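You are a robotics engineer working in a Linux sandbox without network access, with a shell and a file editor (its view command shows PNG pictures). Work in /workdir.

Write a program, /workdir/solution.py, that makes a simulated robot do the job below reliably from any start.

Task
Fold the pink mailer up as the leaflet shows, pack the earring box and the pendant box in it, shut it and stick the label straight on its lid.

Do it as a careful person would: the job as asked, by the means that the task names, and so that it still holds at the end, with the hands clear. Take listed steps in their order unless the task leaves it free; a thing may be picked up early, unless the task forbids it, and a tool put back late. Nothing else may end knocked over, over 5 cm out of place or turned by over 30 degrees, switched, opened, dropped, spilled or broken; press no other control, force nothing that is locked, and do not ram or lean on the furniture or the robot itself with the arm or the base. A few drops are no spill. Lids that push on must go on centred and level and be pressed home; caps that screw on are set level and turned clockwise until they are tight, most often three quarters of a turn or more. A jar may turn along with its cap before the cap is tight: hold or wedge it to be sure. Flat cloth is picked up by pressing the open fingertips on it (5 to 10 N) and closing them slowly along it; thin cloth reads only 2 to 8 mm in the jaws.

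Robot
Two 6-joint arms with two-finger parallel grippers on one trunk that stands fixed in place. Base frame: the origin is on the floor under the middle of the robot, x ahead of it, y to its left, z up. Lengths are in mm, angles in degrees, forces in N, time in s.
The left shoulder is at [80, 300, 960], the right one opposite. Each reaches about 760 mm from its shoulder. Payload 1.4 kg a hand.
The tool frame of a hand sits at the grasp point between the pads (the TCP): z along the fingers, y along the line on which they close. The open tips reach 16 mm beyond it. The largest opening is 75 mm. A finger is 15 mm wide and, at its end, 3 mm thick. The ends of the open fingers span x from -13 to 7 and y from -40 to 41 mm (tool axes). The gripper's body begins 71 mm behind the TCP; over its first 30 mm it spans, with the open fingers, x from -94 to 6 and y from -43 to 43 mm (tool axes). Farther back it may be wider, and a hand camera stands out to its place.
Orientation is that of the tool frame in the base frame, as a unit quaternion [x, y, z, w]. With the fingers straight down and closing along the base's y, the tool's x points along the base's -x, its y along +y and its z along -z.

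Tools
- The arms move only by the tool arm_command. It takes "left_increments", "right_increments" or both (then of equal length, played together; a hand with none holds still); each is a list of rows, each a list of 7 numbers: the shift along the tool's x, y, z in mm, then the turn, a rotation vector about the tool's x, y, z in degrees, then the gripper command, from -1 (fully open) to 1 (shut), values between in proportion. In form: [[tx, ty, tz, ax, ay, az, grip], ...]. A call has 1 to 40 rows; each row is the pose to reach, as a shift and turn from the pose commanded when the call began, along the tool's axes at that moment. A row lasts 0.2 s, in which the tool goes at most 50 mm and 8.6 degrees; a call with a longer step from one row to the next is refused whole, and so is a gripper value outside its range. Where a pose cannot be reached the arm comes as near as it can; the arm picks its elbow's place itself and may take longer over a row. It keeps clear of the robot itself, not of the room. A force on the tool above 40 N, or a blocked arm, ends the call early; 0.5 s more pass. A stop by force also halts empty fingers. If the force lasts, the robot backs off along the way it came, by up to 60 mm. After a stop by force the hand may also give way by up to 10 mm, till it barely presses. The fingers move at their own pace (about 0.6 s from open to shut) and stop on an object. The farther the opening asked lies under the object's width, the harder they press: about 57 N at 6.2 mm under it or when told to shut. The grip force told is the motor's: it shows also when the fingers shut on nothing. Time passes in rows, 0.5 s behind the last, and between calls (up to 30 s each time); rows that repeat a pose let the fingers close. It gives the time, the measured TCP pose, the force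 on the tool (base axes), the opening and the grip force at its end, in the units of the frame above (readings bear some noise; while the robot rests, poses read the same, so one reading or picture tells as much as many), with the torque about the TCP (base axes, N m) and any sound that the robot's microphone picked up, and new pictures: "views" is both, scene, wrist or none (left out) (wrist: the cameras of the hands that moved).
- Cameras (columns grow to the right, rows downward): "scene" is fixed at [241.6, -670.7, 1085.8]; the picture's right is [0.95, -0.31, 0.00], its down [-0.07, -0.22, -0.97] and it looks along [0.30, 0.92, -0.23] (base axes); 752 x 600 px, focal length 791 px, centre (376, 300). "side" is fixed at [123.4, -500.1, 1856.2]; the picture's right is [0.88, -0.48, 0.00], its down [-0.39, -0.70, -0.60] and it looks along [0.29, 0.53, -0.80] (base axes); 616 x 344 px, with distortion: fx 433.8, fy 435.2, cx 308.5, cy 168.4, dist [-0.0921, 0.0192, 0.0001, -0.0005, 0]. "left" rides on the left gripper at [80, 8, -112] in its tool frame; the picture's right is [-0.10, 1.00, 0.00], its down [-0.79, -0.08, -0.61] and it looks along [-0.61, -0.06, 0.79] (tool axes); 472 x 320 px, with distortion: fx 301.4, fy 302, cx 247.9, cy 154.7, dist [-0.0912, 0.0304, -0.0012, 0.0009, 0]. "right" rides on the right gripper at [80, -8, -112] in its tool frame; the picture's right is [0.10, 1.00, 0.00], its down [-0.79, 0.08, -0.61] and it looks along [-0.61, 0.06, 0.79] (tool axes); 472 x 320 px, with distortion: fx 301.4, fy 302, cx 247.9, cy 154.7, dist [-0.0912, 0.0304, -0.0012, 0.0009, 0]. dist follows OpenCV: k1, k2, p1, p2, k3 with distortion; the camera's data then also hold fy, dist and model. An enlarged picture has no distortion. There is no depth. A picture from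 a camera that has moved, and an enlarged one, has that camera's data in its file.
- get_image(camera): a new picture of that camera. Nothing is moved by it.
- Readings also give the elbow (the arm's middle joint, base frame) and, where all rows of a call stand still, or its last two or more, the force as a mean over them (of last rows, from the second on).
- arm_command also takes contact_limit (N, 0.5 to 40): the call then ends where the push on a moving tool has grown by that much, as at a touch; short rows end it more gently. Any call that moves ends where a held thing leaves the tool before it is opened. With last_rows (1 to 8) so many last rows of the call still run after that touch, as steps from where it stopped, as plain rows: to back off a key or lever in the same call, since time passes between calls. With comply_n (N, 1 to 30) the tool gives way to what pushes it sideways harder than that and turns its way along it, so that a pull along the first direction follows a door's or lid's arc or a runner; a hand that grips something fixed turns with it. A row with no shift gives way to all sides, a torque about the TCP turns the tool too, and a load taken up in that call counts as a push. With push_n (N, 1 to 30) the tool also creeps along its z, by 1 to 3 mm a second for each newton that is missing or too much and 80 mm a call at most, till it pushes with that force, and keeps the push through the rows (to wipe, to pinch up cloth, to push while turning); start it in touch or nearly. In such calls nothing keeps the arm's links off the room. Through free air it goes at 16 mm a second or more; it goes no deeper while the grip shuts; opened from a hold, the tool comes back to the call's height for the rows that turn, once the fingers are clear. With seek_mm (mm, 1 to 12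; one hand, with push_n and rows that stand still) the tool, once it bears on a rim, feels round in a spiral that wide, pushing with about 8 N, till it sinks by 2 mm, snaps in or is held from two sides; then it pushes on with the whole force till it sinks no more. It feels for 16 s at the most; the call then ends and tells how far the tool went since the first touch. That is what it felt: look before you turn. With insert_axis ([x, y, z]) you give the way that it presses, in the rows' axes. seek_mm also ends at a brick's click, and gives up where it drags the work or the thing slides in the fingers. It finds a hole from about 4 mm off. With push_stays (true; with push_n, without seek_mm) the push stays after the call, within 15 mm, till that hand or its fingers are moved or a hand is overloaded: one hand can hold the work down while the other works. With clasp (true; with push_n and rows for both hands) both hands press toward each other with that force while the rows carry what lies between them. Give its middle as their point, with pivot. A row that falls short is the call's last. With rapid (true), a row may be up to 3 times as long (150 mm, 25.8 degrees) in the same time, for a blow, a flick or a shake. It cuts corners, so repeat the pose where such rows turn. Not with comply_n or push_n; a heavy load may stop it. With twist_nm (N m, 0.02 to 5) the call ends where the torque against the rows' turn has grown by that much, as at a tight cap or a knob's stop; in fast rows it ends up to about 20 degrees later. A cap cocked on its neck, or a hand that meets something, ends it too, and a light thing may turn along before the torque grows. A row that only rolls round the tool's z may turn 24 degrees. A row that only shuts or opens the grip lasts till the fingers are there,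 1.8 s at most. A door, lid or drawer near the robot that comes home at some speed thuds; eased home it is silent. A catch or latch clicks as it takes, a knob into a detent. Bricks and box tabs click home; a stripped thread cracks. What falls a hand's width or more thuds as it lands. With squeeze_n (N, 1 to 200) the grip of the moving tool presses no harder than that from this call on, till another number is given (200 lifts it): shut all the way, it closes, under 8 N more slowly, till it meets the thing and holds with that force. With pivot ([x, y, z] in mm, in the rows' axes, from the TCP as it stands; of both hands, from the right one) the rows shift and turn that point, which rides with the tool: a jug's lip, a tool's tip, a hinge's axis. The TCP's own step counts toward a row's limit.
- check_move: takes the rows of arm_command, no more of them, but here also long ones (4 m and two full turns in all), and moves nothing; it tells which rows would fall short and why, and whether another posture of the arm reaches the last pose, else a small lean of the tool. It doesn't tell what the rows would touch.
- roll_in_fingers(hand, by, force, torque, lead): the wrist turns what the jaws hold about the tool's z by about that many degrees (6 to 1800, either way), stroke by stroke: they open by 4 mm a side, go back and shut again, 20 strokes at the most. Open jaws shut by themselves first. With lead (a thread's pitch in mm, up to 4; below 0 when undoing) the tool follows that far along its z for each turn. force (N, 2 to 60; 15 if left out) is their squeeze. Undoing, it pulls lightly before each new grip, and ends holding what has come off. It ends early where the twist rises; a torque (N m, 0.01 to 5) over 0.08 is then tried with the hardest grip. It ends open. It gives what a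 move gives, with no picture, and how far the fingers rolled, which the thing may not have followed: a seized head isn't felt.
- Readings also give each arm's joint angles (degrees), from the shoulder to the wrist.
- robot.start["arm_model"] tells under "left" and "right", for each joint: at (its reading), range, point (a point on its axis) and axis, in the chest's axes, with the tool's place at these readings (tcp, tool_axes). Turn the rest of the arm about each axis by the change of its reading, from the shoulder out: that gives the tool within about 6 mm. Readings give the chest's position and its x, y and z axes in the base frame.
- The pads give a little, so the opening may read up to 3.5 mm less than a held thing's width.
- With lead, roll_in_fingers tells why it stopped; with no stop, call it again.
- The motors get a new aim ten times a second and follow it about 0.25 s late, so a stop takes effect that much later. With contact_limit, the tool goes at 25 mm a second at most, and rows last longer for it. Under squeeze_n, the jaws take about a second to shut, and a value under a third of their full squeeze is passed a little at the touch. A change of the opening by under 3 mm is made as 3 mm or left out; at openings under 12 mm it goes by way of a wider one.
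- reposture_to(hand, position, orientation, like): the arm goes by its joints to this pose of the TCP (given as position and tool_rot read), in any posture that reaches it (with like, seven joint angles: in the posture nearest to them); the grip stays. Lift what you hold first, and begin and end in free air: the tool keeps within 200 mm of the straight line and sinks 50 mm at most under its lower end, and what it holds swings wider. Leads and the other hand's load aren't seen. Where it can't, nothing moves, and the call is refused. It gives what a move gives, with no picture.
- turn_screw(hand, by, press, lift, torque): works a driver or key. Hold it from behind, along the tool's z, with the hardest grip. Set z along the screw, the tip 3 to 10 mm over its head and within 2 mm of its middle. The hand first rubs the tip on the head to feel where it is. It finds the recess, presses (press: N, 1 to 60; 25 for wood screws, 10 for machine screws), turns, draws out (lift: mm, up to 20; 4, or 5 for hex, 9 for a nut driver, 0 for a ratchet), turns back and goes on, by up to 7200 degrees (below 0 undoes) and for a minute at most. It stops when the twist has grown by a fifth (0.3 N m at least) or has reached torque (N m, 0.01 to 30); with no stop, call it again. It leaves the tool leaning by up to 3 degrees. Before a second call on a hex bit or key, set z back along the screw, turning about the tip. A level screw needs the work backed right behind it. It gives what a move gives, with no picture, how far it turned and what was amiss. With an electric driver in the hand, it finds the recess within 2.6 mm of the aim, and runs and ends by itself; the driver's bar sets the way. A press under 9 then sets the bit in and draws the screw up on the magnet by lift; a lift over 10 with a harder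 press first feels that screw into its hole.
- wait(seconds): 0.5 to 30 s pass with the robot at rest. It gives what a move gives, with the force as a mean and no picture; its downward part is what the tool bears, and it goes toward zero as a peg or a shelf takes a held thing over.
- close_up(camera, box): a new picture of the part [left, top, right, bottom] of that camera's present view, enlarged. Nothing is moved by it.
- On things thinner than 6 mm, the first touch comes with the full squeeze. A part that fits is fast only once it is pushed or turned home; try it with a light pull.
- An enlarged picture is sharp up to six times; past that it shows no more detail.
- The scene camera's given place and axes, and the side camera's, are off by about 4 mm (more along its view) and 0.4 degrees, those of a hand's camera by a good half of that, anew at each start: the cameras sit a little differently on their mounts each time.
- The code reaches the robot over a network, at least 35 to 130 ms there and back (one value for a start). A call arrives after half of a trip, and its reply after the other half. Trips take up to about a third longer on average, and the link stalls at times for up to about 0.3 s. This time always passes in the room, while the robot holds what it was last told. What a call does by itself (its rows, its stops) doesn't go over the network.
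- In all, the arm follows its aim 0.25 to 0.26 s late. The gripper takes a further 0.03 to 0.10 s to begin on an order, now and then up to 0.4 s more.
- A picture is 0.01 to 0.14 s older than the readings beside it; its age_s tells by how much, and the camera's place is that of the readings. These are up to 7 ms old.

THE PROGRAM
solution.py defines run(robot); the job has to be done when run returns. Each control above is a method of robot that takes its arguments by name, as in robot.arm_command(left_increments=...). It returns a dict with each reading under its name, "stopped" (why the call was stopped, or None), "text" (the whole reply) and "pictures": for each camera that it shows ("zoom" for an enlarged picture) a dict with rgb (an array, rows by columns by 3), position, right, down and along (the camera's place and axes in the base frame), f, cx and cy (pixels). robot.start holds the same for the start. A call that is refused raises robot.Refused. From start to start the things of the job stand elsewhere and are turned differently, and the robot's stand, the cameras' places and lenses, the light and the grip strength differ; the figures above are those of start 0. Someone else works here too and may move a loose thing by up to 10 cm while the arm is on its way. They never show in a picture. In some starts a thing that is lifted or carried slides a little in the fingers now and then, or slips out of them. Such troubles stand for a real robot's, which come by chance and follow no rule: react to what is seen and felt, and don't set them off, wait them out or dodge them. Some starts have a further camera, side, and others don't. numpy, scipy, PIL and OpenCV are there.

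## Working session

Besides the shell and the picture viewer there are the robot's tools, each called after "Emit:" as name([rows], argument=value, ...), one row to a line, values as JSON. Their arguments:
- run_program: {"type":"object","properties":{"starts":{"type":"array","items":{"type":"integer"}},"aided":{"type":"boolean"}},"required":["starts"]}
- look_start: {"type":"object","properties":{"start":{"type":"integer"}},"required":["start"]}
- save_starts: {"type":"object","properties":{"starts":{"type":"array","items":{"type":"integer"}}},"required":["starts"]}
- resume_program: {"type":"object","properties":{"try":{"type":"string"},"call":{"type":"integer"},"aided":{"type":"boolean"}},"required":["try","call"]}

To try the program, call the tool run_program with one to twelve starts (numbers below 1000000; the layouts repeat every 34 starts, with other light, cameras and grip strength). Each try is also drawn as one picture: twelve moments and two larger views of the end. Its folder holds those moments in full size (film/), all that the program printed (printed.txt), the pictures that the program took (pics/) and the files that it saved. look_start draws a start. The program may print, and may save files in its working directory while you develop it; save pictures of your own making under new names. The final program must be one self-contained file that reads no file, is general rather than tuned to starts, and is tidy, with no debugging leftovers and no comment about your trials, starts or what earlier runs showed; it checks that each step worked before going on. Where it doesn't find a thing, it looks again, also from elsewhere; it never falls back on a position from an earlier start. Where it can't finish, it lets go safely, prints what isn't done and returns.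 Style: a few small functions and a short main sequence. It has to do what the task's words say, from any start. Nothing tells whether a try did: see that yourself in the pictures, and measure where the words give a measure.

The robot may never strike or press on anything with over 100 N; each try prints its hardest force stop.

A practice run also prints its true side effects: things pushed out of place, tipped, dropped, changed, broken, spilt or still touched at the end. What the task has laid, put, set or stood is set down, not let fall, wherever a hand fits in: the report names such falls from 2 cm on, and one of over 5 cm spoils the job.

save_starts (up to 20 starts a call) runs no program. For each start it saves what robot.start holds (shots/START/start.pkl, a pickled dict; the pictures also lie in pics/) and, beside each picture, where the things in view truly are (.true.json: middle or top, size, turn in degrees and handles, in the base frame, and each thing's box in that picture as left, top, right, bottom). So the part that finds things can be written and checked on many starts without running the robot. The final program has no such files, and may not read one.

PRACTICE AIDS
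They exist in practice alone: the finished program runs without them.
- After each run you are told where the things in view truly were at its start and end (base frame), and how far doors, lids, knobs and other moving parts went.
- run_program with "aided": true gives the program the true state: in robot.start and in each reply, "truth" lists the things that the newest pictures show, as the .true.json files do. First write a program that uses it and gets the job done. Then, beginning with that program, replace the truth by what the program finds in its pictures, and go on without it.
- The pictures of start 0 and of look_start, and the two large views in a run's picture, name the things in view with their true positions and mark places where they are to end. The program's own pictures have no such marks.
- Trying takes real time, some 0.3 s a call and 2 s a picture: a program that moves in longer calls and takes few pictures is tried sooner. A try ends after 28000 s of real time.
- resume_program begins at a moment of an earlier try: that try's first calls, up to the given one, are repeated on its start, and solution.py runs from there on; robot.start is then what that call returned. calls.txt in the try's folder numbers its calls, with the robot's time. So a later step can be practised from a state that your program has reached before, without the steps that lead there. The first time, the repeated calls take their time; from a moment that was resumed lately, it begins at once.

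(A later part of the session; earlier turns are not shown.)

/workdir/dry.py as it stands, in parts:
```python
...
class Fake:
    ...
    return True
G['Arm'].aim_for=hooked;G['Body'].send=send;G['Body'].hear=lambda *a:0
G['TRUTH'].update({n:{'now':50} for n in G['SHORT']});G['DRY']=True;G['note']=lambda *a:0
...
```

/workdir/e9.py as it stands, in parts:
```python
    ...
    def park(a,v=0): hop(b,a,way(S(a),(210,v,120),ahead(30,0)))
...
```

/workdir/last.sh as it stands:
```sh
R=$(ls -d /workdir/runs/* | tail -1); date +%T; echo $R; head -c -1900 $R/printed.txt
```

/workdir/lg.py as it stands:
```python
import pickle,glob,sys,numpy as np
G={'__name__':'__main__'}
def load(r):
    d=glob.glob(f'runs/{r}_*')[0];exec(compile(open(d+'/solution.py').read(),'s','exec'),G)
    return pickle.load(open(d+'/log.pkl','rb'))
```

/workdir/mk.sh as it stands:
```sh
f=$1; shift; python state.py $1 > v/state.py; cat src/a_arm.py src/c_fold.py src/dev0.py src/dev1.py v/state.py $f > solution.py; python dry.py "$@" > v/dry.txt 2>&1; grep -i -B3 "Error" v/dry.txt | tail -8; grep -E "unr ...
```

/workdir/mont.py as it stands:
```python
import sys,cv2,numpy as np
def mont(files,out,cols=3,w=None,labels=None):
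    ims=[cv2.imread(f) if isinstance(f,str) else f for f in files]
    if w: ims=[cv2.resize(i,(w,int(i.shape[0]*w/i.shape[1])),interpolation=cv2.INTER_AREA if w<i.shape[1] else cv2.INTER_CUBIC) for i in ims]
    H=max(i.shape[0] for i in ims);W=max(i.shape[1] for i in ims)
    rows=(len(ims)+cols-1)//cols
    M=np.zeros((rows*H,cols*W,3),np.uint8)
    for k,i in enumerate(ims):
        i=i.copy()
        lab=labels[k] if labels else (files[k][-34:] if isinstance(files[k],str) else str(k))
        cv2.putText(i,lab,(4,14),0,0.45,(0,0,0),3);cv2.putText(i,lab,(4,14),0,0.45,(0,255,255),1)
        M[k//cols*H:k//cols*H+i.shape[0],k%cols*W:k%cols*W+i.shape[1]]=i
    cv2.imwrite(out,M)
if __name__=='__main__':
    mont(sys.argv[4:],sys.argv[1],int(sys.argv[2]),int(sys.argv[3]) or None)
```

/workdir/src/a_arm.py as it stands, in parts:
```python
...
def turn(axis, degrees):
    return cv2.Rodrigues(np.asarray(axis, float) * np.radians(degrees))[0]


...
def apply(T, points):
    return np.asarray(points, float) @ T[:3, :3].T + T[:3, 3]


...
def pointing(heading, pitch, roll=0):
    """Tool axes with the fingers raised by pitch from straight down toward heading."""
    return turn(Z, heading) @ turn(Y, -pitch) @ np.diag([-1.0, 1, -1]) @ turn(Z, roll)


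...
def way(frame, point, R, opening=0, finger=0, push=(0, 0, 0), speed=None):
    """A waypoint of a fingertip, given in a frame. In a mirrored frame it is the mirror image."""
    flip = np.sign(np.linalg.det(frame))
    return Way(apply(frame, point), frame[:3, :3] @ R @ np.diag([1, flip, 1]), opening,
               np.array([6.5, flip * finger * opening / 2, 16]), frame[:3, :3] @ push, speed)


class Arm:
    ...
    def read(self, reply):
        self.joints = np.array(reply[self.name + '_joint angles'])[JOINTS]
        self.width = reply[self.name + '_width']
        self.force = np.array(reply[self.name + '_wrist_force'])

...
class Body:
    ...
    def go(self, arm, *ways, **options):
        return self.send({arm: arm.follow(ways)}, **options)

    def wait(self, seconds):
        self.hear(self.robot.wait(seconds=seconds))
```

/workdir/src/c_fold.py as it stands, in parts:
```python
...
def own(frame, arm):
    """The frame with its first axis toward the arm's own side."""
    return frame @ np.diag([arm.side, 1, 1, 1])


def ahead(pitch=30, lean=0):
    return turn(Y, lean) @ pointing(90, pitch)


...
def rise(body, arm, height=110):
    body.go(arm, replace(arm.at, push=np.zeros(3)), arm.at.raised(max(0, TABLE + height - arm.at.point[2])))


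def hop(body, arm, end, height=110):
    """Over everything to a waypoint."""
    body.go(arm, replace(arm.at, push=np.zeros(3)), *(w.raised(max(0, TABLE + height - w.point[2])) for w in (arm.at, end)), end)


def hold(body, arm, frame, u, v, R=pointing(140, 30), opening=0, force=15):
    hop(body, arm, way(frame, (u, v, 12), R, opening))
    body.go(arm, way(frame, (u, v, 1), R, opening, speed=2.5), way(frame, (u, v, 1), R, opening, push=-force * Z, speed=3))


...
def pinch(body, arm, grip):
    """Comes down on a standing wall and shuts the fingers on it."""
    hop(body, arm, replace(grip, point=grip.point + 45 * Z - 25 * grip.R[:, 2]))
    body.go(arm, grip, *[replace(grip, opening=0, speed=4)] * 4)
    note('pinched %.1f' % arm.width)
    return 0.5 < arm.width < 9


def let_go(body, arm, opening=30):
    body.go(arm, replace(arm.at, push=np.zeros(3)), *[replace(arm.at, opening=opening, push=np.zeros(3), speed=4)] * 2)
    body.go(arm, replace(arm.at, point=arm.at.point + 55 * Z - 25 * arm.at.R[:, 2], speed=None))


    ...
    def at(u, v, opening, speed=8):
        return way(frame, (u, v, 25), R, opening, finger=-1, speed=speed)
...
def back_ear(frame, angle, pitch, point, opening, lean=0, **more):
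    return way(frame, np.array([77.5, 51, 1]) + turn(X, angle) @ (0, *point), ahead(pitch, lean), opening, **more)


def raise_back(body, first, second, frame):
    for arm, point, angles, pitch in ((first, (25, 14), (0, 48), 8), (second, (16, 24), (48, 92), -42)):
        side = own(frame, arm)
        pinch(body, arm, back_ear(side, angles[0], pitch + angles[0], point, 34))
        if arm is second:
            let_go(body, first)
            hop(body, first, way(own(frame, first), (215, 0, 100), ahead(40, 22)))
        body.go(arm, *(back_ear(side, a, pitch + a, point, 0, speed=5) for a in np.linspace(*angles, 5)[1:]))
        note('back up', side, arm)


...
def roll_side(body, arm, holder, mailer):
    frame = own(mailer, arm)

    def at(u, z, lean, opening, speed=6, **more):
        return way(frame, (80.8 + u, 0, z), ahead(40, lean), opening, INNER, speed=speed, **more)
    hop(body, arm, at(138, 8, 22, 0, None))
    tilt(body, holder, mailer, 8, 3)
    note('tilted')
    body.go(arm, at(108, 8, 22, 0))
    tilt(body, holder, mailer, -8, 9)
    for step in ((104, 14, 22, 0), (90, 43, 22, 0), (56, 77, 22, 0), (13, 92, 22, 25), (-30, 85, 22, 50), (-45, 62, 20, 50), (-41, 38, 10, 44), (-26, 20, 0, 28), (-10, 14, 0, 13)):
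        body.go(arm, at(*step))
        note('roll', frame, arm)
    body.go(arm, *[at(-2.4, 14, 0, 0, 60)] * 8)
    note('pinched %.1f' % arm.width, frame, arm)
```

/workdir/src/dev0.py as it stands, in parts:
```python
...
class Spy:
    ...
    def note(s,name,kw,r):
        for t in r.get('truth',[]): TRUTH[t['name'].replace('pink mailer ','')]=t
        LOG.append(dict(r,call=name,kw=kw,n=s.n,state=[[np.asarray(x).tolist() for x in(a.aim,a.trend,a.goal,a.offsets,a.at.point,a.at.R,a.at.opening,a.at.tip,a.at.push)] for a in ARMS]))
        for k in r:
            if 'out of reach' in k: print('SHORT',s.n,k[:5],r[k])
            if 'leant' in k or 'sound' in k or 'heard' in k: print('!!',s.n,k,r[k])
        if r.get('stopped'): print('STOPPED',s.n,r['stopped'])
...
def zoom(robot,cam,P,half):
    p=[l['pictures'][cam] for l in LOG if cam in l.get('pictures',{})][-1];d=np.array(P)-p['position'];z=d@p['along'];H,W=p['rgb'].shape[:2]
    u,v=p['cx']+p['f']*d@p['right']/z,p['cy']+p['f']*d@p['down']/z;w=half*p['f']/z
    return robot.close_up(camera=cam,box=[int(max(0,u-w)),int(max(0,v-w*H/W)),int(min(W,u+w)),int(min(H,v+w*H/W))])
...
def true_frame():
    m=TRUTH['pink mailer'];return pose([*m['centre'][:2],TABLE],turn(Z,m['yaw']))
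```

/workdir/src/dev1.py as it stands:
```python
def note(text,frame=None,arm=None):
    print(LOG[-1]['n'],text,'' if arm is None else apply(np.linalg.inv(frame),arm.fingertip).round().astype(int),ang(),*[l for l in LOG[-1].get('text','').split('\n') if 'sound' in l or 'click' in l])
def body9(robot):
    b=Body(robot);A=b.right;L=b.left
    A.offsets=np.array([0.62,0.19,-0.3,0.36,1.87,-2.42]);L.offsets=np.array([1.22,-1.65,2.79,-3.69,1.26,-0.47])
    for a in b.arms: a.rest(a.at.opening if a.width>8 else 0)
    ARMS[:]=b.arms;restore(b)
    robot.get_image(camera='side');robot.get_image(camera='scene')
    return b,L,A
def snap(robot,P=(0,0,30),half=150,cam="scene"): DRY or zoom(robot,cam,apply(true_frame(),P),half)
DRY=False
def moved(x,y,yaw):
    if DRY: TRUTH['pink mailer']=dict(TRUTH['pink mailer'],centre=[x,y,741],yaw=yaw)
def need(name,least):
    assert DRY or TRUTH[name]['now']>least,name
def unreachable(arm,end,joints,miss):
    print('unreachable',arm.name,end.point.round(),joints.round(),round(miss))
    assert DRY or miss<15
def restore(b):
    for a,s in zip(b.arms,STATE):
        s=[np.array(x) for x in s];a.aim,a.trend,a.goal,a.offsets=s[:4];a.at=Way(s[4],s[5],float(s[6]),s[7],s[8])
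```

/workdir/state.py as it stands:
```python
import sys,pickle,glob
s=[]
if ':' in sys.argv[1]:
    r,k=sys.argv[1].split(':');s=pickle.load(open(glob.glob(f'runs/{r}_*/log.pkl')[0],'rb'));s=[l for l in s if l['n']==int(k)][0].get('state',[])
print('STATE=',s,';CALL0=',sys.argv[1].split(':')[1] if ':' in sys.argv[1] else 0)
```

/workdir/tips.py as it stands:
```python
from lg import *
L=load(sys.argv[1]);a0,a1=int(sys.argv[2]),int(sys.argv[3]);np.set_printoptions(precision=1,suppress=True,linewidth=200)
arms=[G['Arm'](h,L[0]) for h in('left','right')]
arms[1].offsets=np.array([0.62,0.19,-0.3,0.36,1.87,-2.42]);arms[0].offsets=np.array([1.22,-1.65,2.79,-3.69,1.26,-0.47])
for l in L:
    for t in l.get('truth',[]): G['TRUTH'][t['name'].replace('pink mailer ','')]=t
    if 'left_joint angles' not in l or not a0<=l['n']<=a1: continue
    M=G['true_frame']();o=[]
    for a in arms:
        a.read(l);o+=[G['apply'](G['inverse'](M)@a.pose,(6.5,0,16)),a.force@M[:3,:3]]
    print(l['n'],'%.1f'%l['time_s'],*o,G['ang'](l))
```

View /workdir/v/a.jpg

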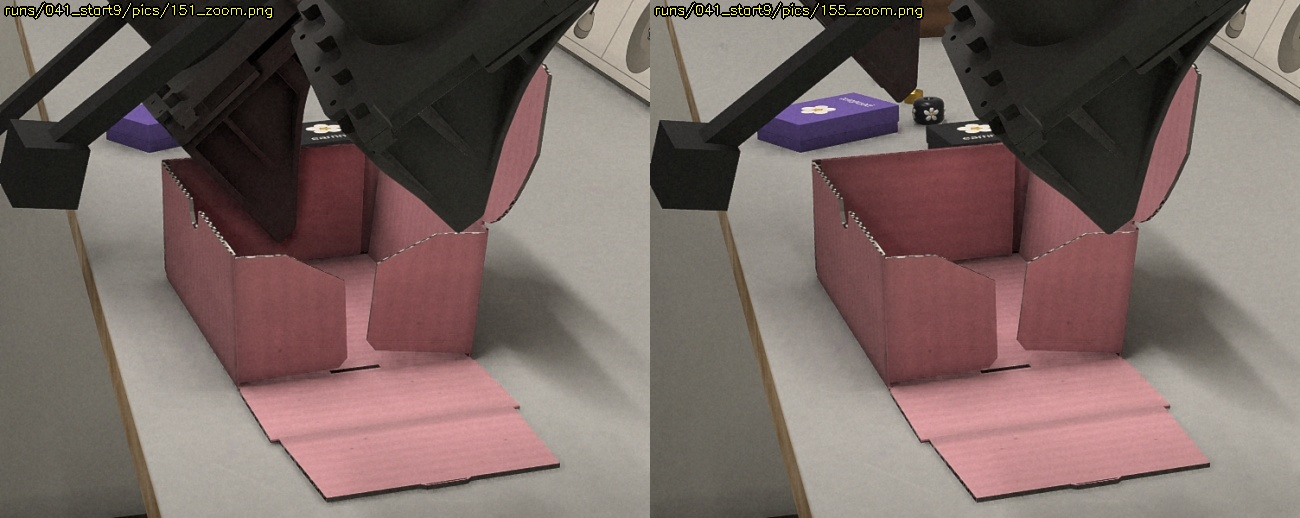

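```bash
cd /workdir && python - <<'E'
s=open('src/dev0.py').read()
s=s.replace("if 'leant' in k or 'sound' in k or 'heard' in k: print('!!',s.n,k,r[k])","if not k.startswith(('left_','right_','chest','time_s','text','stopped','pictures','truth','taken','arm_model','left joints','right joints')) and 'times;' not in k: print('!!',s.n,k,r[k])")
open('src/dev0.py','w').write(s)
s=open('dry.py').read()
s=s.replace("G['Body'].hear=lambda *a:0","G['Body'].hear=lambda *a:0;G['Body'].reply=Fake(sys.argv[1]).r")
open('dry.py','w').write(s)
E
cat > e11.py <<'E'
def main(robot):
    b,L,A=body9(robot);S=lambda a:own(true_frame(),a)
    f=S(L)
    R=pointing(160,30)
    hop(b,L,way(f,(75,0,75),R))
    for F in(3,8,15):
        b.go(L,way(f,(75,0,60),R,push=-F*Z,speed=3));note('press %d'%F,f,L)
    snap(robot)
    rise(b,L);note('up')
E
sh mk.sh e11.py 041:117
```

```text
(no output)
```

Emit:
resume_program(try="041_start9", call=117, aided=true)

```text
start 9: the program ran to its end; ended at 330 s after 8 calls; force stops 0; side effects: none; picture: runs/042_start9/film.png
truly, at the start (base frame, mm): pink mailer middle [398.0, 17.0, 741.0], turned -76.0 degrees; earring box middle [448.0, 272.0, 749.0], turned 8.0 degrees; pink mailer inside top [402.0, 18.0, 742.0], turned -76.0 degrees; pendant box middle [369.0, 354.0, 749.0], turned 118.0 degrees; label middle [578.0, -217.0, 802.0], turned -81.0 degrees; black clay slug middle [435.0, -420.0, 747.0], turned -90.0 degrees; white clay slug middle [435.0, -485.0, 747.0], turned -90.0 degrees; pink mailer left inner wall middle [355.0, 183.0, 741.0], turned to -0.0 degrees (shut 90.0, open 0.0); pink mailer left front ear middle [297.0, 95.0, 741.0], turned to -0.0 degrees (shut 90.0, open 0.0); pink mailer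 left wall top middle [363.0, 154.0, 741.0], turned to -0.0 degrees (shut 90.0, open 0.0); pink mailer left outer wall middle [370.0, 124.0, 741.0], turned to -0.0 degrees (shut 90.0, open 0.0); purple clay slug middle [505.0, -425.0, 747.0], turned -90.0 degrees; pink clay slug middle [505.0, -490.0, 747.0], turned -90.0 degrees; pink mailer left back ear middle [449.0, 134.0, 741.0], turned to 0.0 degrees (shut 90.0, open 0.0); pink mailer front wall middle [321.0, -3.0, 741.0], turned to 0.0 degrees (shut 90.0, open 0.0); daisy clay bead middle [435.0, 370.0, 748.0], turned -90.0 degrees
truly, at the end (base frame, mm): pink mailer middle [386.0, -6.0, 741.0], turned -86.0 degrees; earring box middle [448.0, 272.0, 749.0], turned 8.0 degrees; pink mailer inside top [390.0, -5.0, 742.0], turned -86.0 degrees; pendant box middle [369.0, 354.0, 749.0], turned 118.0 degrees; label middle [578.0, -217.0, 802.0], turned -81.0 degrees; pink mailer left wall top middle [381.0, 73.0, 799.0], turned to 80.7 degrees (shut 90.0, open 0.0); pink mailer left lid wing middle [445.0, 93.0, 849.0], turned to 0.3 degrees (shut 90.0, open 0.0); pink mailer left inner wall middle [381.0, 70.0, 772.0], turned to 98.5 degrees (shut 90.0, open 0.0); pink mailer left outer wall middle [381.0, 75.0, 770.0], turned to 89.6 degrees (shut 90.0, open 0.0); pink mailer left back ear middle [413.0, 75.0, 771.0], turned to 89.8 degrees (shut 90.0, open 0.0); pink mailer left front ear middle [352.0, 71.0, 769.0], turned to 89.4 degrees (shut 90.0, open 0.0); pink mailer lid middle [452.0, -1.0, 848.0], turned to -0.6 degrees (shut 90.0, open 0.0); pink mailer right inner wall middle [398.0, -177.0, 741.0], turned to 0.0 degrees (shut 90.0, open 0.0); pink mailer tuck flap middle [462.0, 0.0, 923.0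], turned to -0.0 degrees (shut 90.0, open 0.0); pink mailer right wall top middle [396.0, -147.0, 741.0], turned to 0.0 degrees (shut 90.0, open 0.0); pink mailer front wall middle [335.0, -9.0, 770.0], turned to 88.9 degrees (shut 90.0, open 0.0)
truly, parts that move: pink mailer left inner wall turns from 90 (shut) to 0 (open) degrees: -0 at the start, -0 to 102.7 on the way, 98.5 at the end; pink mailer left front ear turns from 90 (shut) to 0 (open) degrees: -0 at the start, -0 to 91 on the way, 89.4 at the end; pink mailer left wall top turns from 90 (shut) to 0 (open) degrees: -0 at the start, -0 to 98.7 on the way, 80.7 at the end; pink mailer left outer wall turns from 90 (shut) to 0 (open) degrees: -0 at the start, -0 to 90.3 on the way, 89.6 at the end; pink mailer left back ear turns from 90 (shut) to 0 (open) degrees: 0 at the start, 0 to 90.5 on the way, 89.8 at the end; pink mailer front wall turns from 90 (shut) to 0 (open) degrees: 0 at the start, 0 to 88.9 on the way, 88.9 at the end; pink mailer right back ear turns from 90 (shut) to 0 (open) degrees: 93.1 at the start, 93.1 to 93.2 on the way, 93.2 at the end; pink mailer right outer wall turns from 90 (shut) to 0 (open) degrees: 0.8 at the start, 0 to 0.8 on the way, 0 at the end
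121 press 3 [79 -5 58] M386,-5,741,-86,0 F89 B82 lFE90 lBE90 lO90 lT77 lI103
122 press 8 [81 -6 57] M386,-5,741,-86,0 F89 B82 lFE90 lBE90 lO90 lT78 lI102
123 press 15 [82 -6 56] M386,-5,741,-86,0 F89 B82 lFE90 lBE90 lO90 lT80 lI99
125 up  M386,-6,741,-86,0 F89 lFE89 lBE90 lO90 lT81 lI98
```

```bash
cd /workdir && cat > e11.py <<'E'
def main(robot):
    b,L,A=body9(robot);S=lambda a:own(true_frame(),a)
    f=S(L)
    hop(b,L,way(f,(215,0,100),ahead(40,22)))
    pinch(b,A,back_ear(S(A),82,45,(16,24),34))
    b.go(A,back_ear(S(A),93,56,(16,24),0,speed=3,push=-5*Z));note('B');snap(robot)
    hop(b,L,way(f,(74,0,75),ahead(30,25)))
    for F in(3,8,15):
        b.go(L,way(f,(74,0,60),ahead(30,25),push=-F*Z,speed=3));note('press %d'%F,f,L)
    rise(b,L);note('up')
    let_go(b,A);hop(b,A,way(S(A),(215,0,100),ahead(40,22)));note('free');snap(robot)
    b.go(L,way(f,(30,-10,90),turn(Z,-25)@ahead(20),70));robot.get_image(camera='left');DRY or zoom(robot,'left',apply(f,(76,0,10)),60)
E
sh mk.sh e11.py 042:125
```

```text
TIGHT r:main415 table 10
TIGHT r:main420/let_go table 10
```

Emit:
resume_program(try="042_start9", call=125, aided=true)

```text
start 9: the program ran to its end; ended at 369 s after 19 calls; force stops 0; side effects: mailer flap is still touched; picture: runs/043_start9/film.png
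truly, at the start (base frame, mm): pink mailer middle [398.0, 17.0, 741.0], turned -76.0 degrees; earring box middle [448.0, 272.0, 749.0], turned 8.0 degrees; pink mailer inside top [402.0, 18.0, 742.0], turned -76.0 degrees; pendant box middle [369.0, 354.0, 749.0], turned 118.0 degrees; label middle [578.0, -217.0, 802.0], turned -81.0 degrees; black clay slug middle [435.0, -420.0, 747.0], turned -90.0 degrees; white clay slug middle [435.0, -485.0, 747.0], turned -90.0 degrees; pink mailer left inner wall middle [355.0, 183.0, 741.0], turned to -0.0 degrees (shut 90.0, open 0.0); pink mailer left front ear middle [297.0, 95.0, 741.0], turned to -0.0 degrees (shut 90.0, open 0.0); pink mailer left wall top middle [363.0, 154.0, 741.0], turned to -0.0 degrees (shut 90.0, open 0.0); pink mailer left outer wall middle [370.0, 124.0, 741.0], turned to -0.0 degrees (shut 90.0, open 0.0); purple clay slug middle [505.0, -425.0, 747.0], turned -90.0 degrees; pink clay slug middle [505.0, -490.0, 747.0], turned -90.0 degrees; pink mailer left back ear middle [449.0, 134.0, 741.0], turned to 0.0 degrees (shut 90.0, open 0.0); pink mailer front wall middle [321.0, -3.0, 741.0], turned to 0.0 degrees (shut 90.0, open 0.0); daisy clay bead middle [435.0, 370.0, 748.0], turned -90.0 degrees
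truly, at the end (base frame, mm): pink mailer middle [382.0, 2.0, 742.0], turned -85.0 degrees; earring box middle [448.0, 272.0, 749.0], turned 8.0 degrees; pink mailer inside top [386.0, 2.0, 743.0], turned -85.0 degrees; pendant box middle [369.0, 354.0, 749.0], turned 118.0 degrees; label middle [578.0, -217.0, 802.0], turned -81.0 degrees; pink mailer left wall top middle [376.0, 80.0, 800.0], turned to 85.1 degrees (shut 90.0, open 0.0); pink mailer lid middle [449.0, 7.0, 848.0], turned to -0.7 degrees (shut 90.0, open 0.0); pink mailer front wall middle [331.0, -3.0, 771.0], turned to 88.9 degrees (shut 90.0, open 0.0); pink mailer left inner wall middle [376.0, 77.0, 772.0], turned to 94.2 degrees (shut 90.0, open 0.0); pink mailer left outer wall middle [376.0, 82.0, 771.0], turned to 89.5 degrees (shut 90.0, open 0.0); pink mailer left front ear middle [347.0, 78.0, 770.0], turned to 89.4 degrees (shut 90.0, open 0.0); pink mailer left lid wing middle [441.0, 101.0, 849.0], turned to 0.3 degrees (shut 90.0, open 0.0); pink mailer back wall middle [437.0, 6.0, 770.0], turned to 82.7 degrees (shut 90.0, open 0.0); pink mailer left back ear middle [408.0, 83.0, 771.0], turned to 89.8 degrees (shut 90.0, open 0.0); pink mailer tuck flap middle [461.0, 8.0, 922.0], turned to -0.1 degrees (shut 90.0, open 0.0); pink mailer right inner wall middle [396.0, -170.0, 742.0], turned to 0.0 degrees (shut 90.0, open 0.0)
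truly, parts that move: pink mailer left inner wall turns from 90 (shut) to 0 (open) degrees: -0 at the start, -0 to 102.6 on the way, 94.2 at the end; pink mailer left front ear turns from 90 (shut) to 0 (open) degrees: -0 at the start, -0 to 89.5 on the way, 89.4 at the end; pink mailer left wall top turns from 90 (shut) to 0 (open) degrees: -0 at the start, -0 to 85.1 on the way, 85.1 at the end; pink mailer left outer wall turns from 90 (shut) to 0 (open) degrees: -0 at the start, -0 to 89.8 on the way, 89.5 at the end; pink mailer left back ear turns from 90 (shut) to 0 (open) degrees: 0 at the start, 0 to 90.5 on the way, 89.8 at the end; pink mailer front wall turns from 90 (shut) to 0 (open) degrees: 0 at the start, 0 to 88.9 on the way, 88.9 at the end; pink mailer left lid wing turns from 90 (shut) to 0 (open) degrees: 0.3 at the start, 0.3 to 0.3 on the way, 0.3 at the end; pink mailer lid turns from 90 (shut) to 0 (open) degrees: -0.6 at the start, -0.7 to -0.3 on the way, -0.7 at the end
130 pinched 1.1  M385,-2,741,-85,0 F89 B83 rFE90 rBE90 lT81
131 B  M384,0,741,-84,0 F89 B91 rFE90 rBE91 lT82
134 press 3 [79 -6 54] M384,0,741,-84,0 lFE89 rFE90 lBE90 rBE91 lO90 lT82 lI98
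135 press 8 [78 -6 52] M384,0,741,-84,0 lFE89 rFE90 lBE90 rBE91 lO90 lT82 lI97
136 press 15 [78 -7 50] M384,0,741,-84,0 lFE89 rFE90 lBE90 rBE91 lO90 lT84 lI96
137 up  M384,1,741,-84,0 B91 rFE90 rBE91 lT85 lI94
140 free  M382,2,741,-85,0 F89 B83 lFE89 lBE90 lO90 lT85 lI94
```

```bash
cd /workdir && . ./last.sh; python mont.py v/a.jpg 2 650 $(ls $R/pics/*left.png | tail -1) $(ls $R/pics/*zoom.png | tail -1); python - <<'E'
import pickle,glob,re,collections
C=collections.Counter()
for f in sorted(glob.glob('/workdir/runs/*/log.pkl')):
    try: L=pickle.load(open(f,'rb'))
    except: continue
    for l in L:
        for x in l.get('text','').split('\n'): C[re.sub(r'[-\d\.\[\], ]+','#',x)[:60]]+=1
print([k for k in C if not k.startswith(('left_','right_'))])
E
```

```text
08:11:45
/workdir/runs/043_start9
['time_s:#', 'chest#position:#', 'chest#axes:#', "left#joints#allow#a#turn#about#the#tool's#z#of:#", "right#joints#allow#a#turn#about#the#tool's#z#of:#", '#times;#it#has#an#f#cx#and#cy#of#its#own', 'taken', 'the#right#forearm#leant#on#something#up#to#N', 'stops#so#far:#the#hardest#at#N', 'stopped#in#row#(left#hand):#the#force#on#the#tool#passed#its', 'stopped#in#row#(right#hand):#the#force#on#the#tool#passed#it', 'stops#so#far:#', 'stopped#in#row#(left#hand):#the#arm#was#blocked#(hand#on#som', 'right#hand#out#of#reach#approached#as#far#as#the#arm#can:#ro', 'stopped#in#row#(right#hand):#the#arm#was#blocked#(hand#on#so', 'left#hand#out#of#reach#approached#as#far#as#the#arm#can:#row', 'the#left#forearm#leant#on#something#up#to#N']
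```

View /workdir/v/a.jpg

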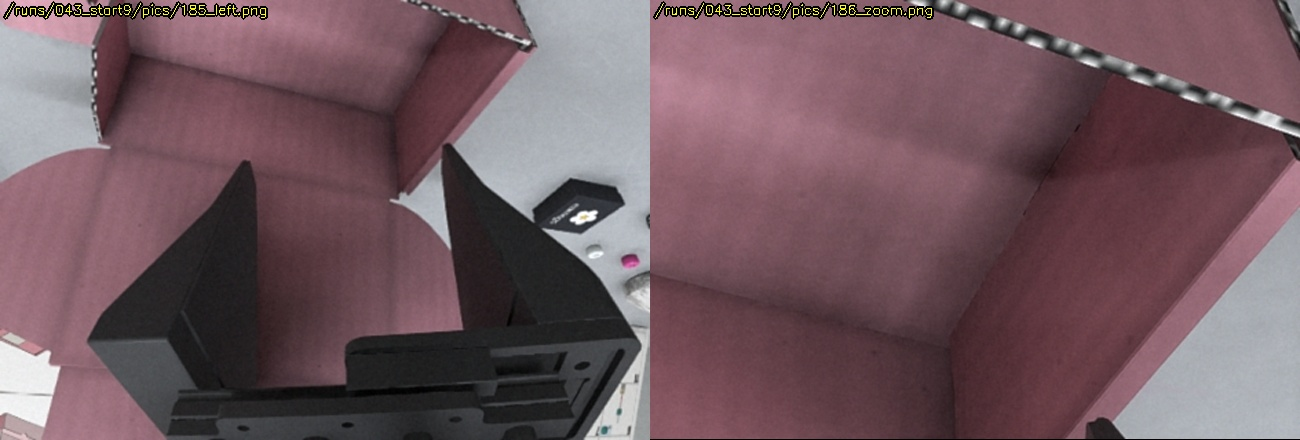

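```bash
cd /workdir && python - <<'E'
s=open('src/c_fold.py').read()
i=s.index("    for step in ((104, 14")
s=s[:i]+'''    body.go(arm, at(104, 14, 22, 0), at(90, 43, 22, 0), at(56, 77, 22, 0), at(13, 92, 22, 25), at(-30, 85, 22, 50),
            at(-45, 62, 20, 52), at(-39, 38, 15, 46))
    note('roll', frame, arm)
    let_go(body, holder)
    park(body, holder, mailer)
    note('alone', frame, arm)
    body.go(arm, at(-31, 22, 5, 36), at(-20, 12, 0, 24, 4), at(-3, 12, 0, 7, 3), *[at(-2.4, 12, 0, 0)] * 4)
    note('pinched %.1f' % arm.width, frame, arm)
'''
s=s.replace("hop(body, first, way(own(frame, first), (215, 0, 100), ahead(40, 22)))","park(body, first, frame)")
s=s.replace("def hold(",'''def park(body, arm, mailer):
    hop(body, arm, way(own(mailer, arm), (215, 0, 110), ahead(40, 22)))


def hold(''')
open('src/c_fold.py','w').write(s)
E
cat > e11.py <<'E'
def main(robot):
    b,L,A=body9(robot);S=lambda a:own(true_frame(),a)
    roll_side(b,L,A,true_frame())
    roll_side(b,A,L,true_frame());let_go(b,A);park(b,A,true_frame());snap(robot);note('done')
E
sh mk.sh e11.py 039:88
```

```text
TIGHT l:main420/roll_side/tilt platCmd 23
TIGHT l:main420/roll_side/let_go armsCmd 35
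```

Emit:
resume_program(try="039_start9", call=88, aided=true)

```text
start 9: the program ran to its end; ended at 334 s after 24 calls; force stops 0; side effects: mailer right side is still touched; mailer right inner is still touched; picture: runs/044_start9/film.png
truly, at the start (base frame, mm): pink mailer middle [398.0, 17.0, 741.0], turned -76.0 degrees; earring box middle [448.0, 272.0, 749.0], turned 8.0 degrees; pink mailer inside top [402.0, 18.0, 742.0], turned -76.0 degrees; pendant box middle [369.0, 354.0, 749.0], turned 118.0 degrees; label middle [578.0, -217.0, 802.0], turned -81.0 degrees; black clay slug middle [435.0, -420.0, 747.0], turned -90.0 degrees; white clay slug middle [435.0, -485.0, 747.0], turned -90.0 degrees; pink mailer left inner wall middle [355.0, 183.0, 741.0], turned to -0.0 degrees (shut 90.0, open 0.0); pink mailer left front ear middle [297.0, 95.0, 741.0], turned to -0.0 degrees (shut 90.0, open 0.0); pink mailer left wall top middle [363.0, 154.0, 741.0], turned to -0.0 degrees (shut 90.0, open 0.0); pink mailer left outer wall middle [370.0, 124.0, 741.0], turned to -0.0 degrees (shut 90.0, open 0.0); purple clay slug middle [505.0, -425.0, 747.0], turned -90.0 degrees; pink clay slug middle [505.0, -490.0, 747.0], turned -90.0 degrees; pink mailer left back ear middle [449.0, 134.0, 741.0], turned to 0.0 degrees (shut 90.0, open 0.0); pink mailer front wall middle [321.0, -3.0, 741.0], turned to 0.0 degrees (shut 90.0, open 0.0); daisy clay bead middle [435.0, 370.0, 748.0], turned -90.0 degrees
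truly, at the end (base frame, mm): pink mailer middle [354.0, -170.0, 846.0], turned -87.0 degrees; earring box middle [448.0, 272.0, 749.0], turned 8.0 degrees; pink mailer inside top [358.0, -169.0, 844.0], turned -87.0 degrees; pendant box middle [369.0, 354.0, 749.0], turned 118.0 degrees; label middle [578.0, -217.0, 802.0], turned -81.0 degrees; pink mailer right wall top middle [389.0, -260.0, 864.0], turned to 71.7 degrees (shut 90.0, open 0.0); pink mailer right inner wall middle [374.0, -250.0, 843.0], turned to 108.5 degrees (shut 90.0, open 0.0); pink mailer right outer wall middle [373.0, -253.0, 840.0], turned to 89.8 degrees (shut 90.0, open 0.0); pink mailer right front ear middle [347.0, -258.0, 854.0], turned to 89.5 degrees (shut 90.0, open 0.0); pink mailer right back ear middle [401.0, -244.0, 826.0], turned to 89.5 degrees (shut 90.0, open 0.0); pink mailer front wall middle [325.0, -190.0, 894.0], turned to 88.0 degrees (shut 90.0, open 0.0); pink mailer right lid wing middle [472.0, -272.0, 865.0], turned to 0.1 degrees (shut 90.0, open 0.0); pink mailer back wall middle [415.0, -165.0, 842.0], turned to 82.0 degrees (shut 90.0, open 0.0); pink mailer lid middle [467.0, -184.0, 899.0], turned to -1.1 degrees (shut 90.0, open 0.0); pink mailer left inner wall middle [366.0, -108.0, 897.0], turned to 101.6 degrees (shut 90.0, open 0.0); pink mailer left front ear middle [339.0, -111.0, 911.0], turned to 89.4 degrees (shut 90.0, open 0.0)
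truly, parts that move: pink mailer left inner wall turns from 90 (shut) to 0 (open) degrees: -0 at the start, -0 to 107.5 on the way, 101.6 at the end; pink mailer left front ear turns from 90 (shut) to 0 (open) degrees: -0 at the start, -43.7 to 172.1 on the way, 89.4 at the end; pink mailer left wall top turns from 90 (shut) to 0 (open) degrees: -0 at the start, -0 to -0 on the way, -0 at the end; pink mailer left outer wall turns from 90 (shut) to 0 (open) degrees: -0 at the start, -0.4 to 89.8 on the way, 89.6 at the end; pink mailer left back ear turns from 90 (shut) to 0 (open) degrees: 0 at the start, 0 to 172 on the way, 89.6 at the end; pink mailer front wall turns from 90 (shut) to 0 (open) degrees: 0 at the start, 0 to 95.7 on the way, 88 at the end; pink mailer back wall turns from 90 (shut) to 0 (open) degrees: 0 at the start, -0.2 to 91 on the way, 82 at the end; pink mailer right front ear turns from 90 (shut) to 0 (open) degrees: -43.7 at the start, -43.7 to 172.1 on the way, 89.5 at the end
92 tilted  M384,0,751,-86,7 F89 B91 rFE91 rBE92 rO7
95 roll [37  3 43] M385,0,741,-87,0 F89 B90 lFE91 rFE91 lBE92 rBE92 lO88 lI16
98 alone [36  3 43] M385,1,741,-87,0 F89 B85 lFE91 lBE89 lO88 lI15
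99 pinched 6.1 [66  8 21] M390,-14,745,-86,3 F89 B82 lFE90 lBE90 lO90 lI107
101 tilted  M391,-10,755,-86,10 F89 B82 lFE90 lBE90 lO90 lI107
104 roll [35  6 46] M392,-9,742,-85,1 F89 B82 lFE90 rFE91 lBE90 rBE92 lO90 lI105 rO90 rT82 rI32
107 alone [36  7 45] M392,-9,741,-85,0 F89 B82 rFE91 rBE91 lI102 rO89 rT84 rI30
108 pinched 5.4 [70  7 20] M392,-3,743,-85,1 F88 B82 rFE90 rBE90 lI102 rO90 rT64 rI116
112 done  M354,-170,846,-87,37 F88 B82 lFE89 rFE90 rBE90 lI102 rO90 rT72 rI108
```

```bash
cd /workdir && python tips.py 044 95 112; . ./last.sh; python mont.py v/a.jpg 3 430 $R/film/09* $R/film/1*; python - <<'E'
from lg import *
L=load('044')
print([(l['n'],l['right_width']) for l in L if l['n']>106 and 'right_width' in l])
E
```

```text
95 285.1 [-60.2  -0.1  36.2] [-1.7 -1.9  2.5] [78.1 29.5 15.7] [ 1.4 -2.5  9.8] M385,0,741,-87,0 F89 B90 lFE91 rFE91 lBE92 rBE92 lO88 lI16
96 287.7 [-59.2   0.4  36. ] [-1.4 -1.8  3.9] [80.  30.4 15.7] [ 1.6 -1.2  0.6] M385,1,741,-87,0 F89 B85 lFE91 rFE91 lBE90 rBE92 lO89 lI15
97 289.8 [-59.2   0.4  36. ] [-1.4 -1.   3. ] [76.4 13.3 88.4] [ 0.3  0.5 -3.7] M385,1,741,-87,0 F89 B85 lFE91 rFE91 lBE89 rBE92 lO88 lI15
98 294.0 [-58.8   0.4  36.3] [-1.7 -1.9  1.9] [213.1   1.9 109.5] [-1.1 -2.6  0.5] M385,1,741,-87,0 F89 B85 lFE91 lBE89 lO88 lI15
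99 297.2 [-81.5   1.9  20.9] [-0.5 -1.7  3.7] [197.9  -5.2 110.2] [-1.8 -3.1 -0.2] M390,-14,745,-86,3 F89 B82 lFE90 lBE90 lO90 lI107
100 301.2 [-80.7   2.   21. ] [-0.9 -0.8  3.4] [220.8  -2.4   7.3] [ 0.1 -0.   2.4] M390,-13,744,-86,3 F89 B82 lFE90 lBE90 lO90 lI108
101 302.3 [-82.5  -0.1  20.2] [1.6 1.5 4.3] [223.8  -1.7   8.3] [-0.1 -0.3  2.5] M391,-10,755,-86,10 F89 B82 lFE90 lBE90 lO90 lI107
102 304.1 [-82.6   1.9  20.3] [2.  0.2 4. ] [199.9  -5.2   4.9] [ 3.8 -0.2  2.4] M391,-10,755,-85,10 F89 B82 lFE90 lBE90 lO90 lI107
103 305.4 [-80.2  -1.6  20. ] [-2.5 -1.  11.7] [197.2  -2.3   5.4] [2.3 0.2 2.9] M392,-10,744,-86,2 F89 B82 lFE90 rFE91 lBE90 lO90 lI107 rO9 rT5 rI4
104 313.6 [-80.1  -0.3  19.5] [-1.1 -1.7 11.2] [61.6  3.  39.7] [ 1.5 -3.1  4.5] M392,-9,742,-85,1 F89 B82 lFE90 rFE91 lBE90 rBE92 lO90 lI105 rO90 rT82 rI32
105 316.0 [-83.6  -1.7  17.9] [0.  0.2 1. ] [62.7  3.2 39. ] [ 1.4 -2.3  2.5] M392,-9,741,-85,0 F89 B82 lFE90 rFE91 lBE90 rBE91 lO90 lI103 rO89 rT82 rI31
106 318.2 [-88.8 -22.6  87.3] [-0.7  0.1 -2.7] [62.4  3.9 39.5] [ 1.7 -2.   2.4] M392,-9,741,-85,0 F89 B82 lFE90 rFE91 rBE91 lO90 lI102 rO89 rT83 rI31
107 322.1 [-210.6    2.1  112.1] [1.6 3.3 0.2] [62.6  3.6 38.8] [ 1.6 -3.   2.7] M392,-9,741,-85,0 F89 B82 rFE91 rBE91 lI102 rO89 rT84 rI30
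108 325.3 [-204.1    2.3  113.3] [ 0.5  2.5 -0.8] [80.8  2.9 20.4] [ 1.4 -2.   3.7] M392,-3,743,-85,1 F88 B82 rFE90 rBE90 lI102 rO90 rT64 rI116
109 327.3 [-217.1    3.8  112.7] [ 1.8  2.4 -0.5] [71.7  2.6 16.9] [ 0.5 -1.8  1. ] M391,-16,741,-85,0 F88 B82 rFE89 rBE89 lI102 rO89 rT67 rI89
110 329.4 [-241.2   14.5  112.7] [0.8 1.6 0.1] [52.3  1.  87.4] [ 0.9  1.5 -2.3] M374,-41,775,-87,25 F88 B82 rFE89 rBE89 lI102 rO88 rT61 rI83
111 333.8 [-368.7   41.1  112.8] [0.1 2.8 0.2] [ 88.4  23.9 107.1] [-1.7 -3.8  0.6] M354,-170,846,-87,37 F88 B82 lFE89 rFE90 rBE90 lI102 rO90 rT72 rI108
08:20:09
/workdir/runs/044_start9
[(107, 45.5), (108, 5.4), (109, 30.2), (110, 30.4), (111, 5.6)]
```

View /workdir/v/a.jpg

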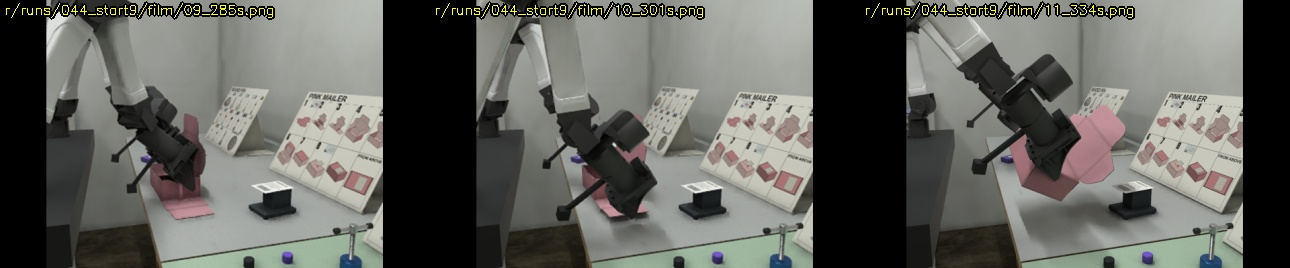

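```bash
cd /workdir && cat > e11.py <<'E'
def main(robot):
    b,L,A=body9(robot);S=lambda a:own(true_frame(),a)
    f=S(A);g=A.at
    def n(t): note(t+' %.1f %.1f'%(A.width,b.reply['right_grip_force']),f,A)
    b.go(A,*[replace(g,speed=2)]*5,squeeze_n=4);n('light')
    b.wait(2);n('wait')
    for F in (4,8,12):
        b.go(A,replace(g,push=-F*Z,speed=2));n('push %d'%F)
    b.go(A,*[replace(g,speed=2)]*3,squeeze_n=200);n('hard')
    b.go(A,*[replace(g,speed=2,opening=24)]*3);n('open')
E
sh mk.sh e11.py 044:108
```

```text
(no output)
```

Emit:
resume_program(try="044_start9", call=108, aided=true)

```text
start 9: the program ran to its end; ended at 337 s after 9 calls; force stops 0; side effects: none; picture: runs/045_start9/film.png
truly, at the start (base frame, mm): pink mailer middle [398.0, 17.0, 741.0], turned -76.0 degrees; earring box middle [448.0, 272.0, 749.0], turned 8.0 degrees; pink mailer inside top [402.0, 18.0, 742.0], turned -76.0 degrees; pendant box middle [369.0, 354.0, 749.0], turned 118.0 degrees; label middle [578.0, -217.0, 802.0], turned -81.0 degrees; black clay slug middle [435.0, -420.0, 747.0], turned -90.0 degrees; white clay slug middle [435.0, -485.0, 747.0], turned -90.0 degrees; pink mailer left inner wall middle [355.0, 183.0, 741.0], turned to -0.0 degrees (shut 90.0, open 0.0); pink mailer left front ear middle [297.0, 95.0, 741.0], turned to -0.0 degrees (shut 90.0, open 0.0); pink mailer left wall top middle [363.0, 154.0, 741.0], turned to -0.0 degrees (shut 90.0, open 0.0); pink mailer left outer wall middle [370.0, 124.0, 741.0], turned to -0.0 degrees (shut 90.0, open 0.0); purple clay slug middle [505.0, -425.0, 747.0], turned -90.0 degrees; pink clay slug middle [505.0, -490.0, 747.0], turned -90.0 degrees; pink mailer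 left back ear middle [449.0, 134.0, 741.0], turned to 0.0 degrees (shut 90.0, open 0.0); pink mailer front wall middle [321.0, -3.0, 741.0], turned to 0.0 degrees (shut 90.0, open 0.0); daisy clay bead middle [435.0, 370.0, 748.0], turned -90.0 degrees
truly, at the end (base frame, mm): pink mailer middle [386.0, -11.0, 741.0], turned -86.0 degrees; earring box middle [448.0, 272.0, 749.0], turned 8.0 degrees; pendant box middle [369.0, 354.0, 749.0], turned 118.0 degrees; label middle [578.0, -217.0, 802.0], turned -81.0 degrees; pink mailer right outer wall middle [392.0, -92.0, 770.0], turned to 89.6 degrees (shut 90.0, open 0.0); pink mailer right inner wall middle [392.0, -87.0, 772.0], turned to 103.6 degrees (shut 90.0, open 0.0); pink mailer right front ear middle [363.0, -92.0, 769.0], turned to 89.4 degrees (shut 90.0, open 0.0); pink mailer right wall top middle [392.0, -90.0, 800.0], turned to 75.6 degrees (shut 90.0, open 0.0); pink mailer right back ear middle [425.0, -87.0, 771.0], turned to 89.4 degrees (shut 90.0, open 0.0); pink mailer front wall middle [335.0, -15.0, 770.0], turned to 88.3 degrees (shut 90.0, open 0.0); pink mailer back wall middle [441.0, -7.0, 770.0], turned to 82.2 degrees (shut 90.0, open 0.0); pink mailer right lid wing middle [460.0, -100.0, 849.0], turned to 0.1 degrees (shut 90.0, open 0.0); pink mailer lid middle [452.0, -6.0, 848.0], turned to -0.6 degrees (shut 90.0, open 0.0); pink mailer left lid wing middle [445.0, 88.0, 849.0], turned to 0.3 degrees (shut 90.0, open 0.0); pink mailer left inner wall middle [380.0, 65.0, 772.0], turned to 101.6 degrees (shut 90.0, open 0.0); pink mailer left outer wall middle [380.0, 70.0, 770.0], turned to 89.6 degrees (shut 90.0, open 0.0)
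truly, parts that move: pink mailer left inner wall turns from 90 (shut) to 0 (open) degrees: -0 at the start, -0 to 107.5 on the way, 101.6 at the end; pink mailer left front ear turns from 90 (shut) to 0 (open) degrees: -0 at the start, -0 to 90.8 on the way, 89.5 at the end; pink mailer left wall top turns from 90 (shut) to 0 (open) degrees: -0 at the start, -0 to 97.4 on the way, 77.5 at the end; pink mailer left outer wall turns from 90 (shut) to 0 (open) degrees: -0 at the start, -0.4 to 89.8 on the way, 89.6 at the end; pink mailer left back ear turns from 90 (shut) to 0 (open) degrees: 0 at the start, 0 to 91.8 on the way, 89.6 at the end; pink mailer front wall turns from 90 (shut) to 0 (open) degrees: 0 at the start, 0 to 88.9 on the way, 88.3 at the end; pink mailer right back ear turns from 90 (shut) to 0 (open) degrees: 92.1 at the start, 89.4 to 92.6 on the way, 89.4 at the end; pink mailer right outer wall turns from 90 (shut) to 0 (open) degrees: 0.1 at the start, -0.7 to 90 on the way, 89.6 at the end
111 light 6.2 6.1 [81  3 21] M393,-4,743,-86,1 F88 B82 rFE90 rBE90 lT78 rO90 rT64 rI116
112 wait 6.2 6.3 [82  4 21] M393,-4,743,-86,1 F88 B82 rFE90 rBE90 lT78 rO90 rT64 rI116
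113 push 4 6.2 6.3 [81  3 20] M393,-4,743,-86,1 F88 B82 rFE90 rBE90 lT78 rO90 rT64 rI116
114 push 8 6.4 7.2 [81  2 19] M393,-4,742,-86,1 F88 B82 rFE90 rBE90 lT78 rO90 rT73 rI107
115 push 12 6.4 4.2 [88 -9  3] M386,-11,741,-86,0 F88 B82 rFE90 rBE90 lI102 rO90 rT78 rI102
116 hard 5.5 53.1 [87 -7  6] M386,-11,741,-86,0 F88 B82 rFE90 rBE90 lI102 rO90 rT78 rI102
117 open 24.5 0.0 [87 -7  6] M386,-11,741,-86,0 F88 B82 rFE89 rBE89 lI102 rO90 rT76 rI104
```

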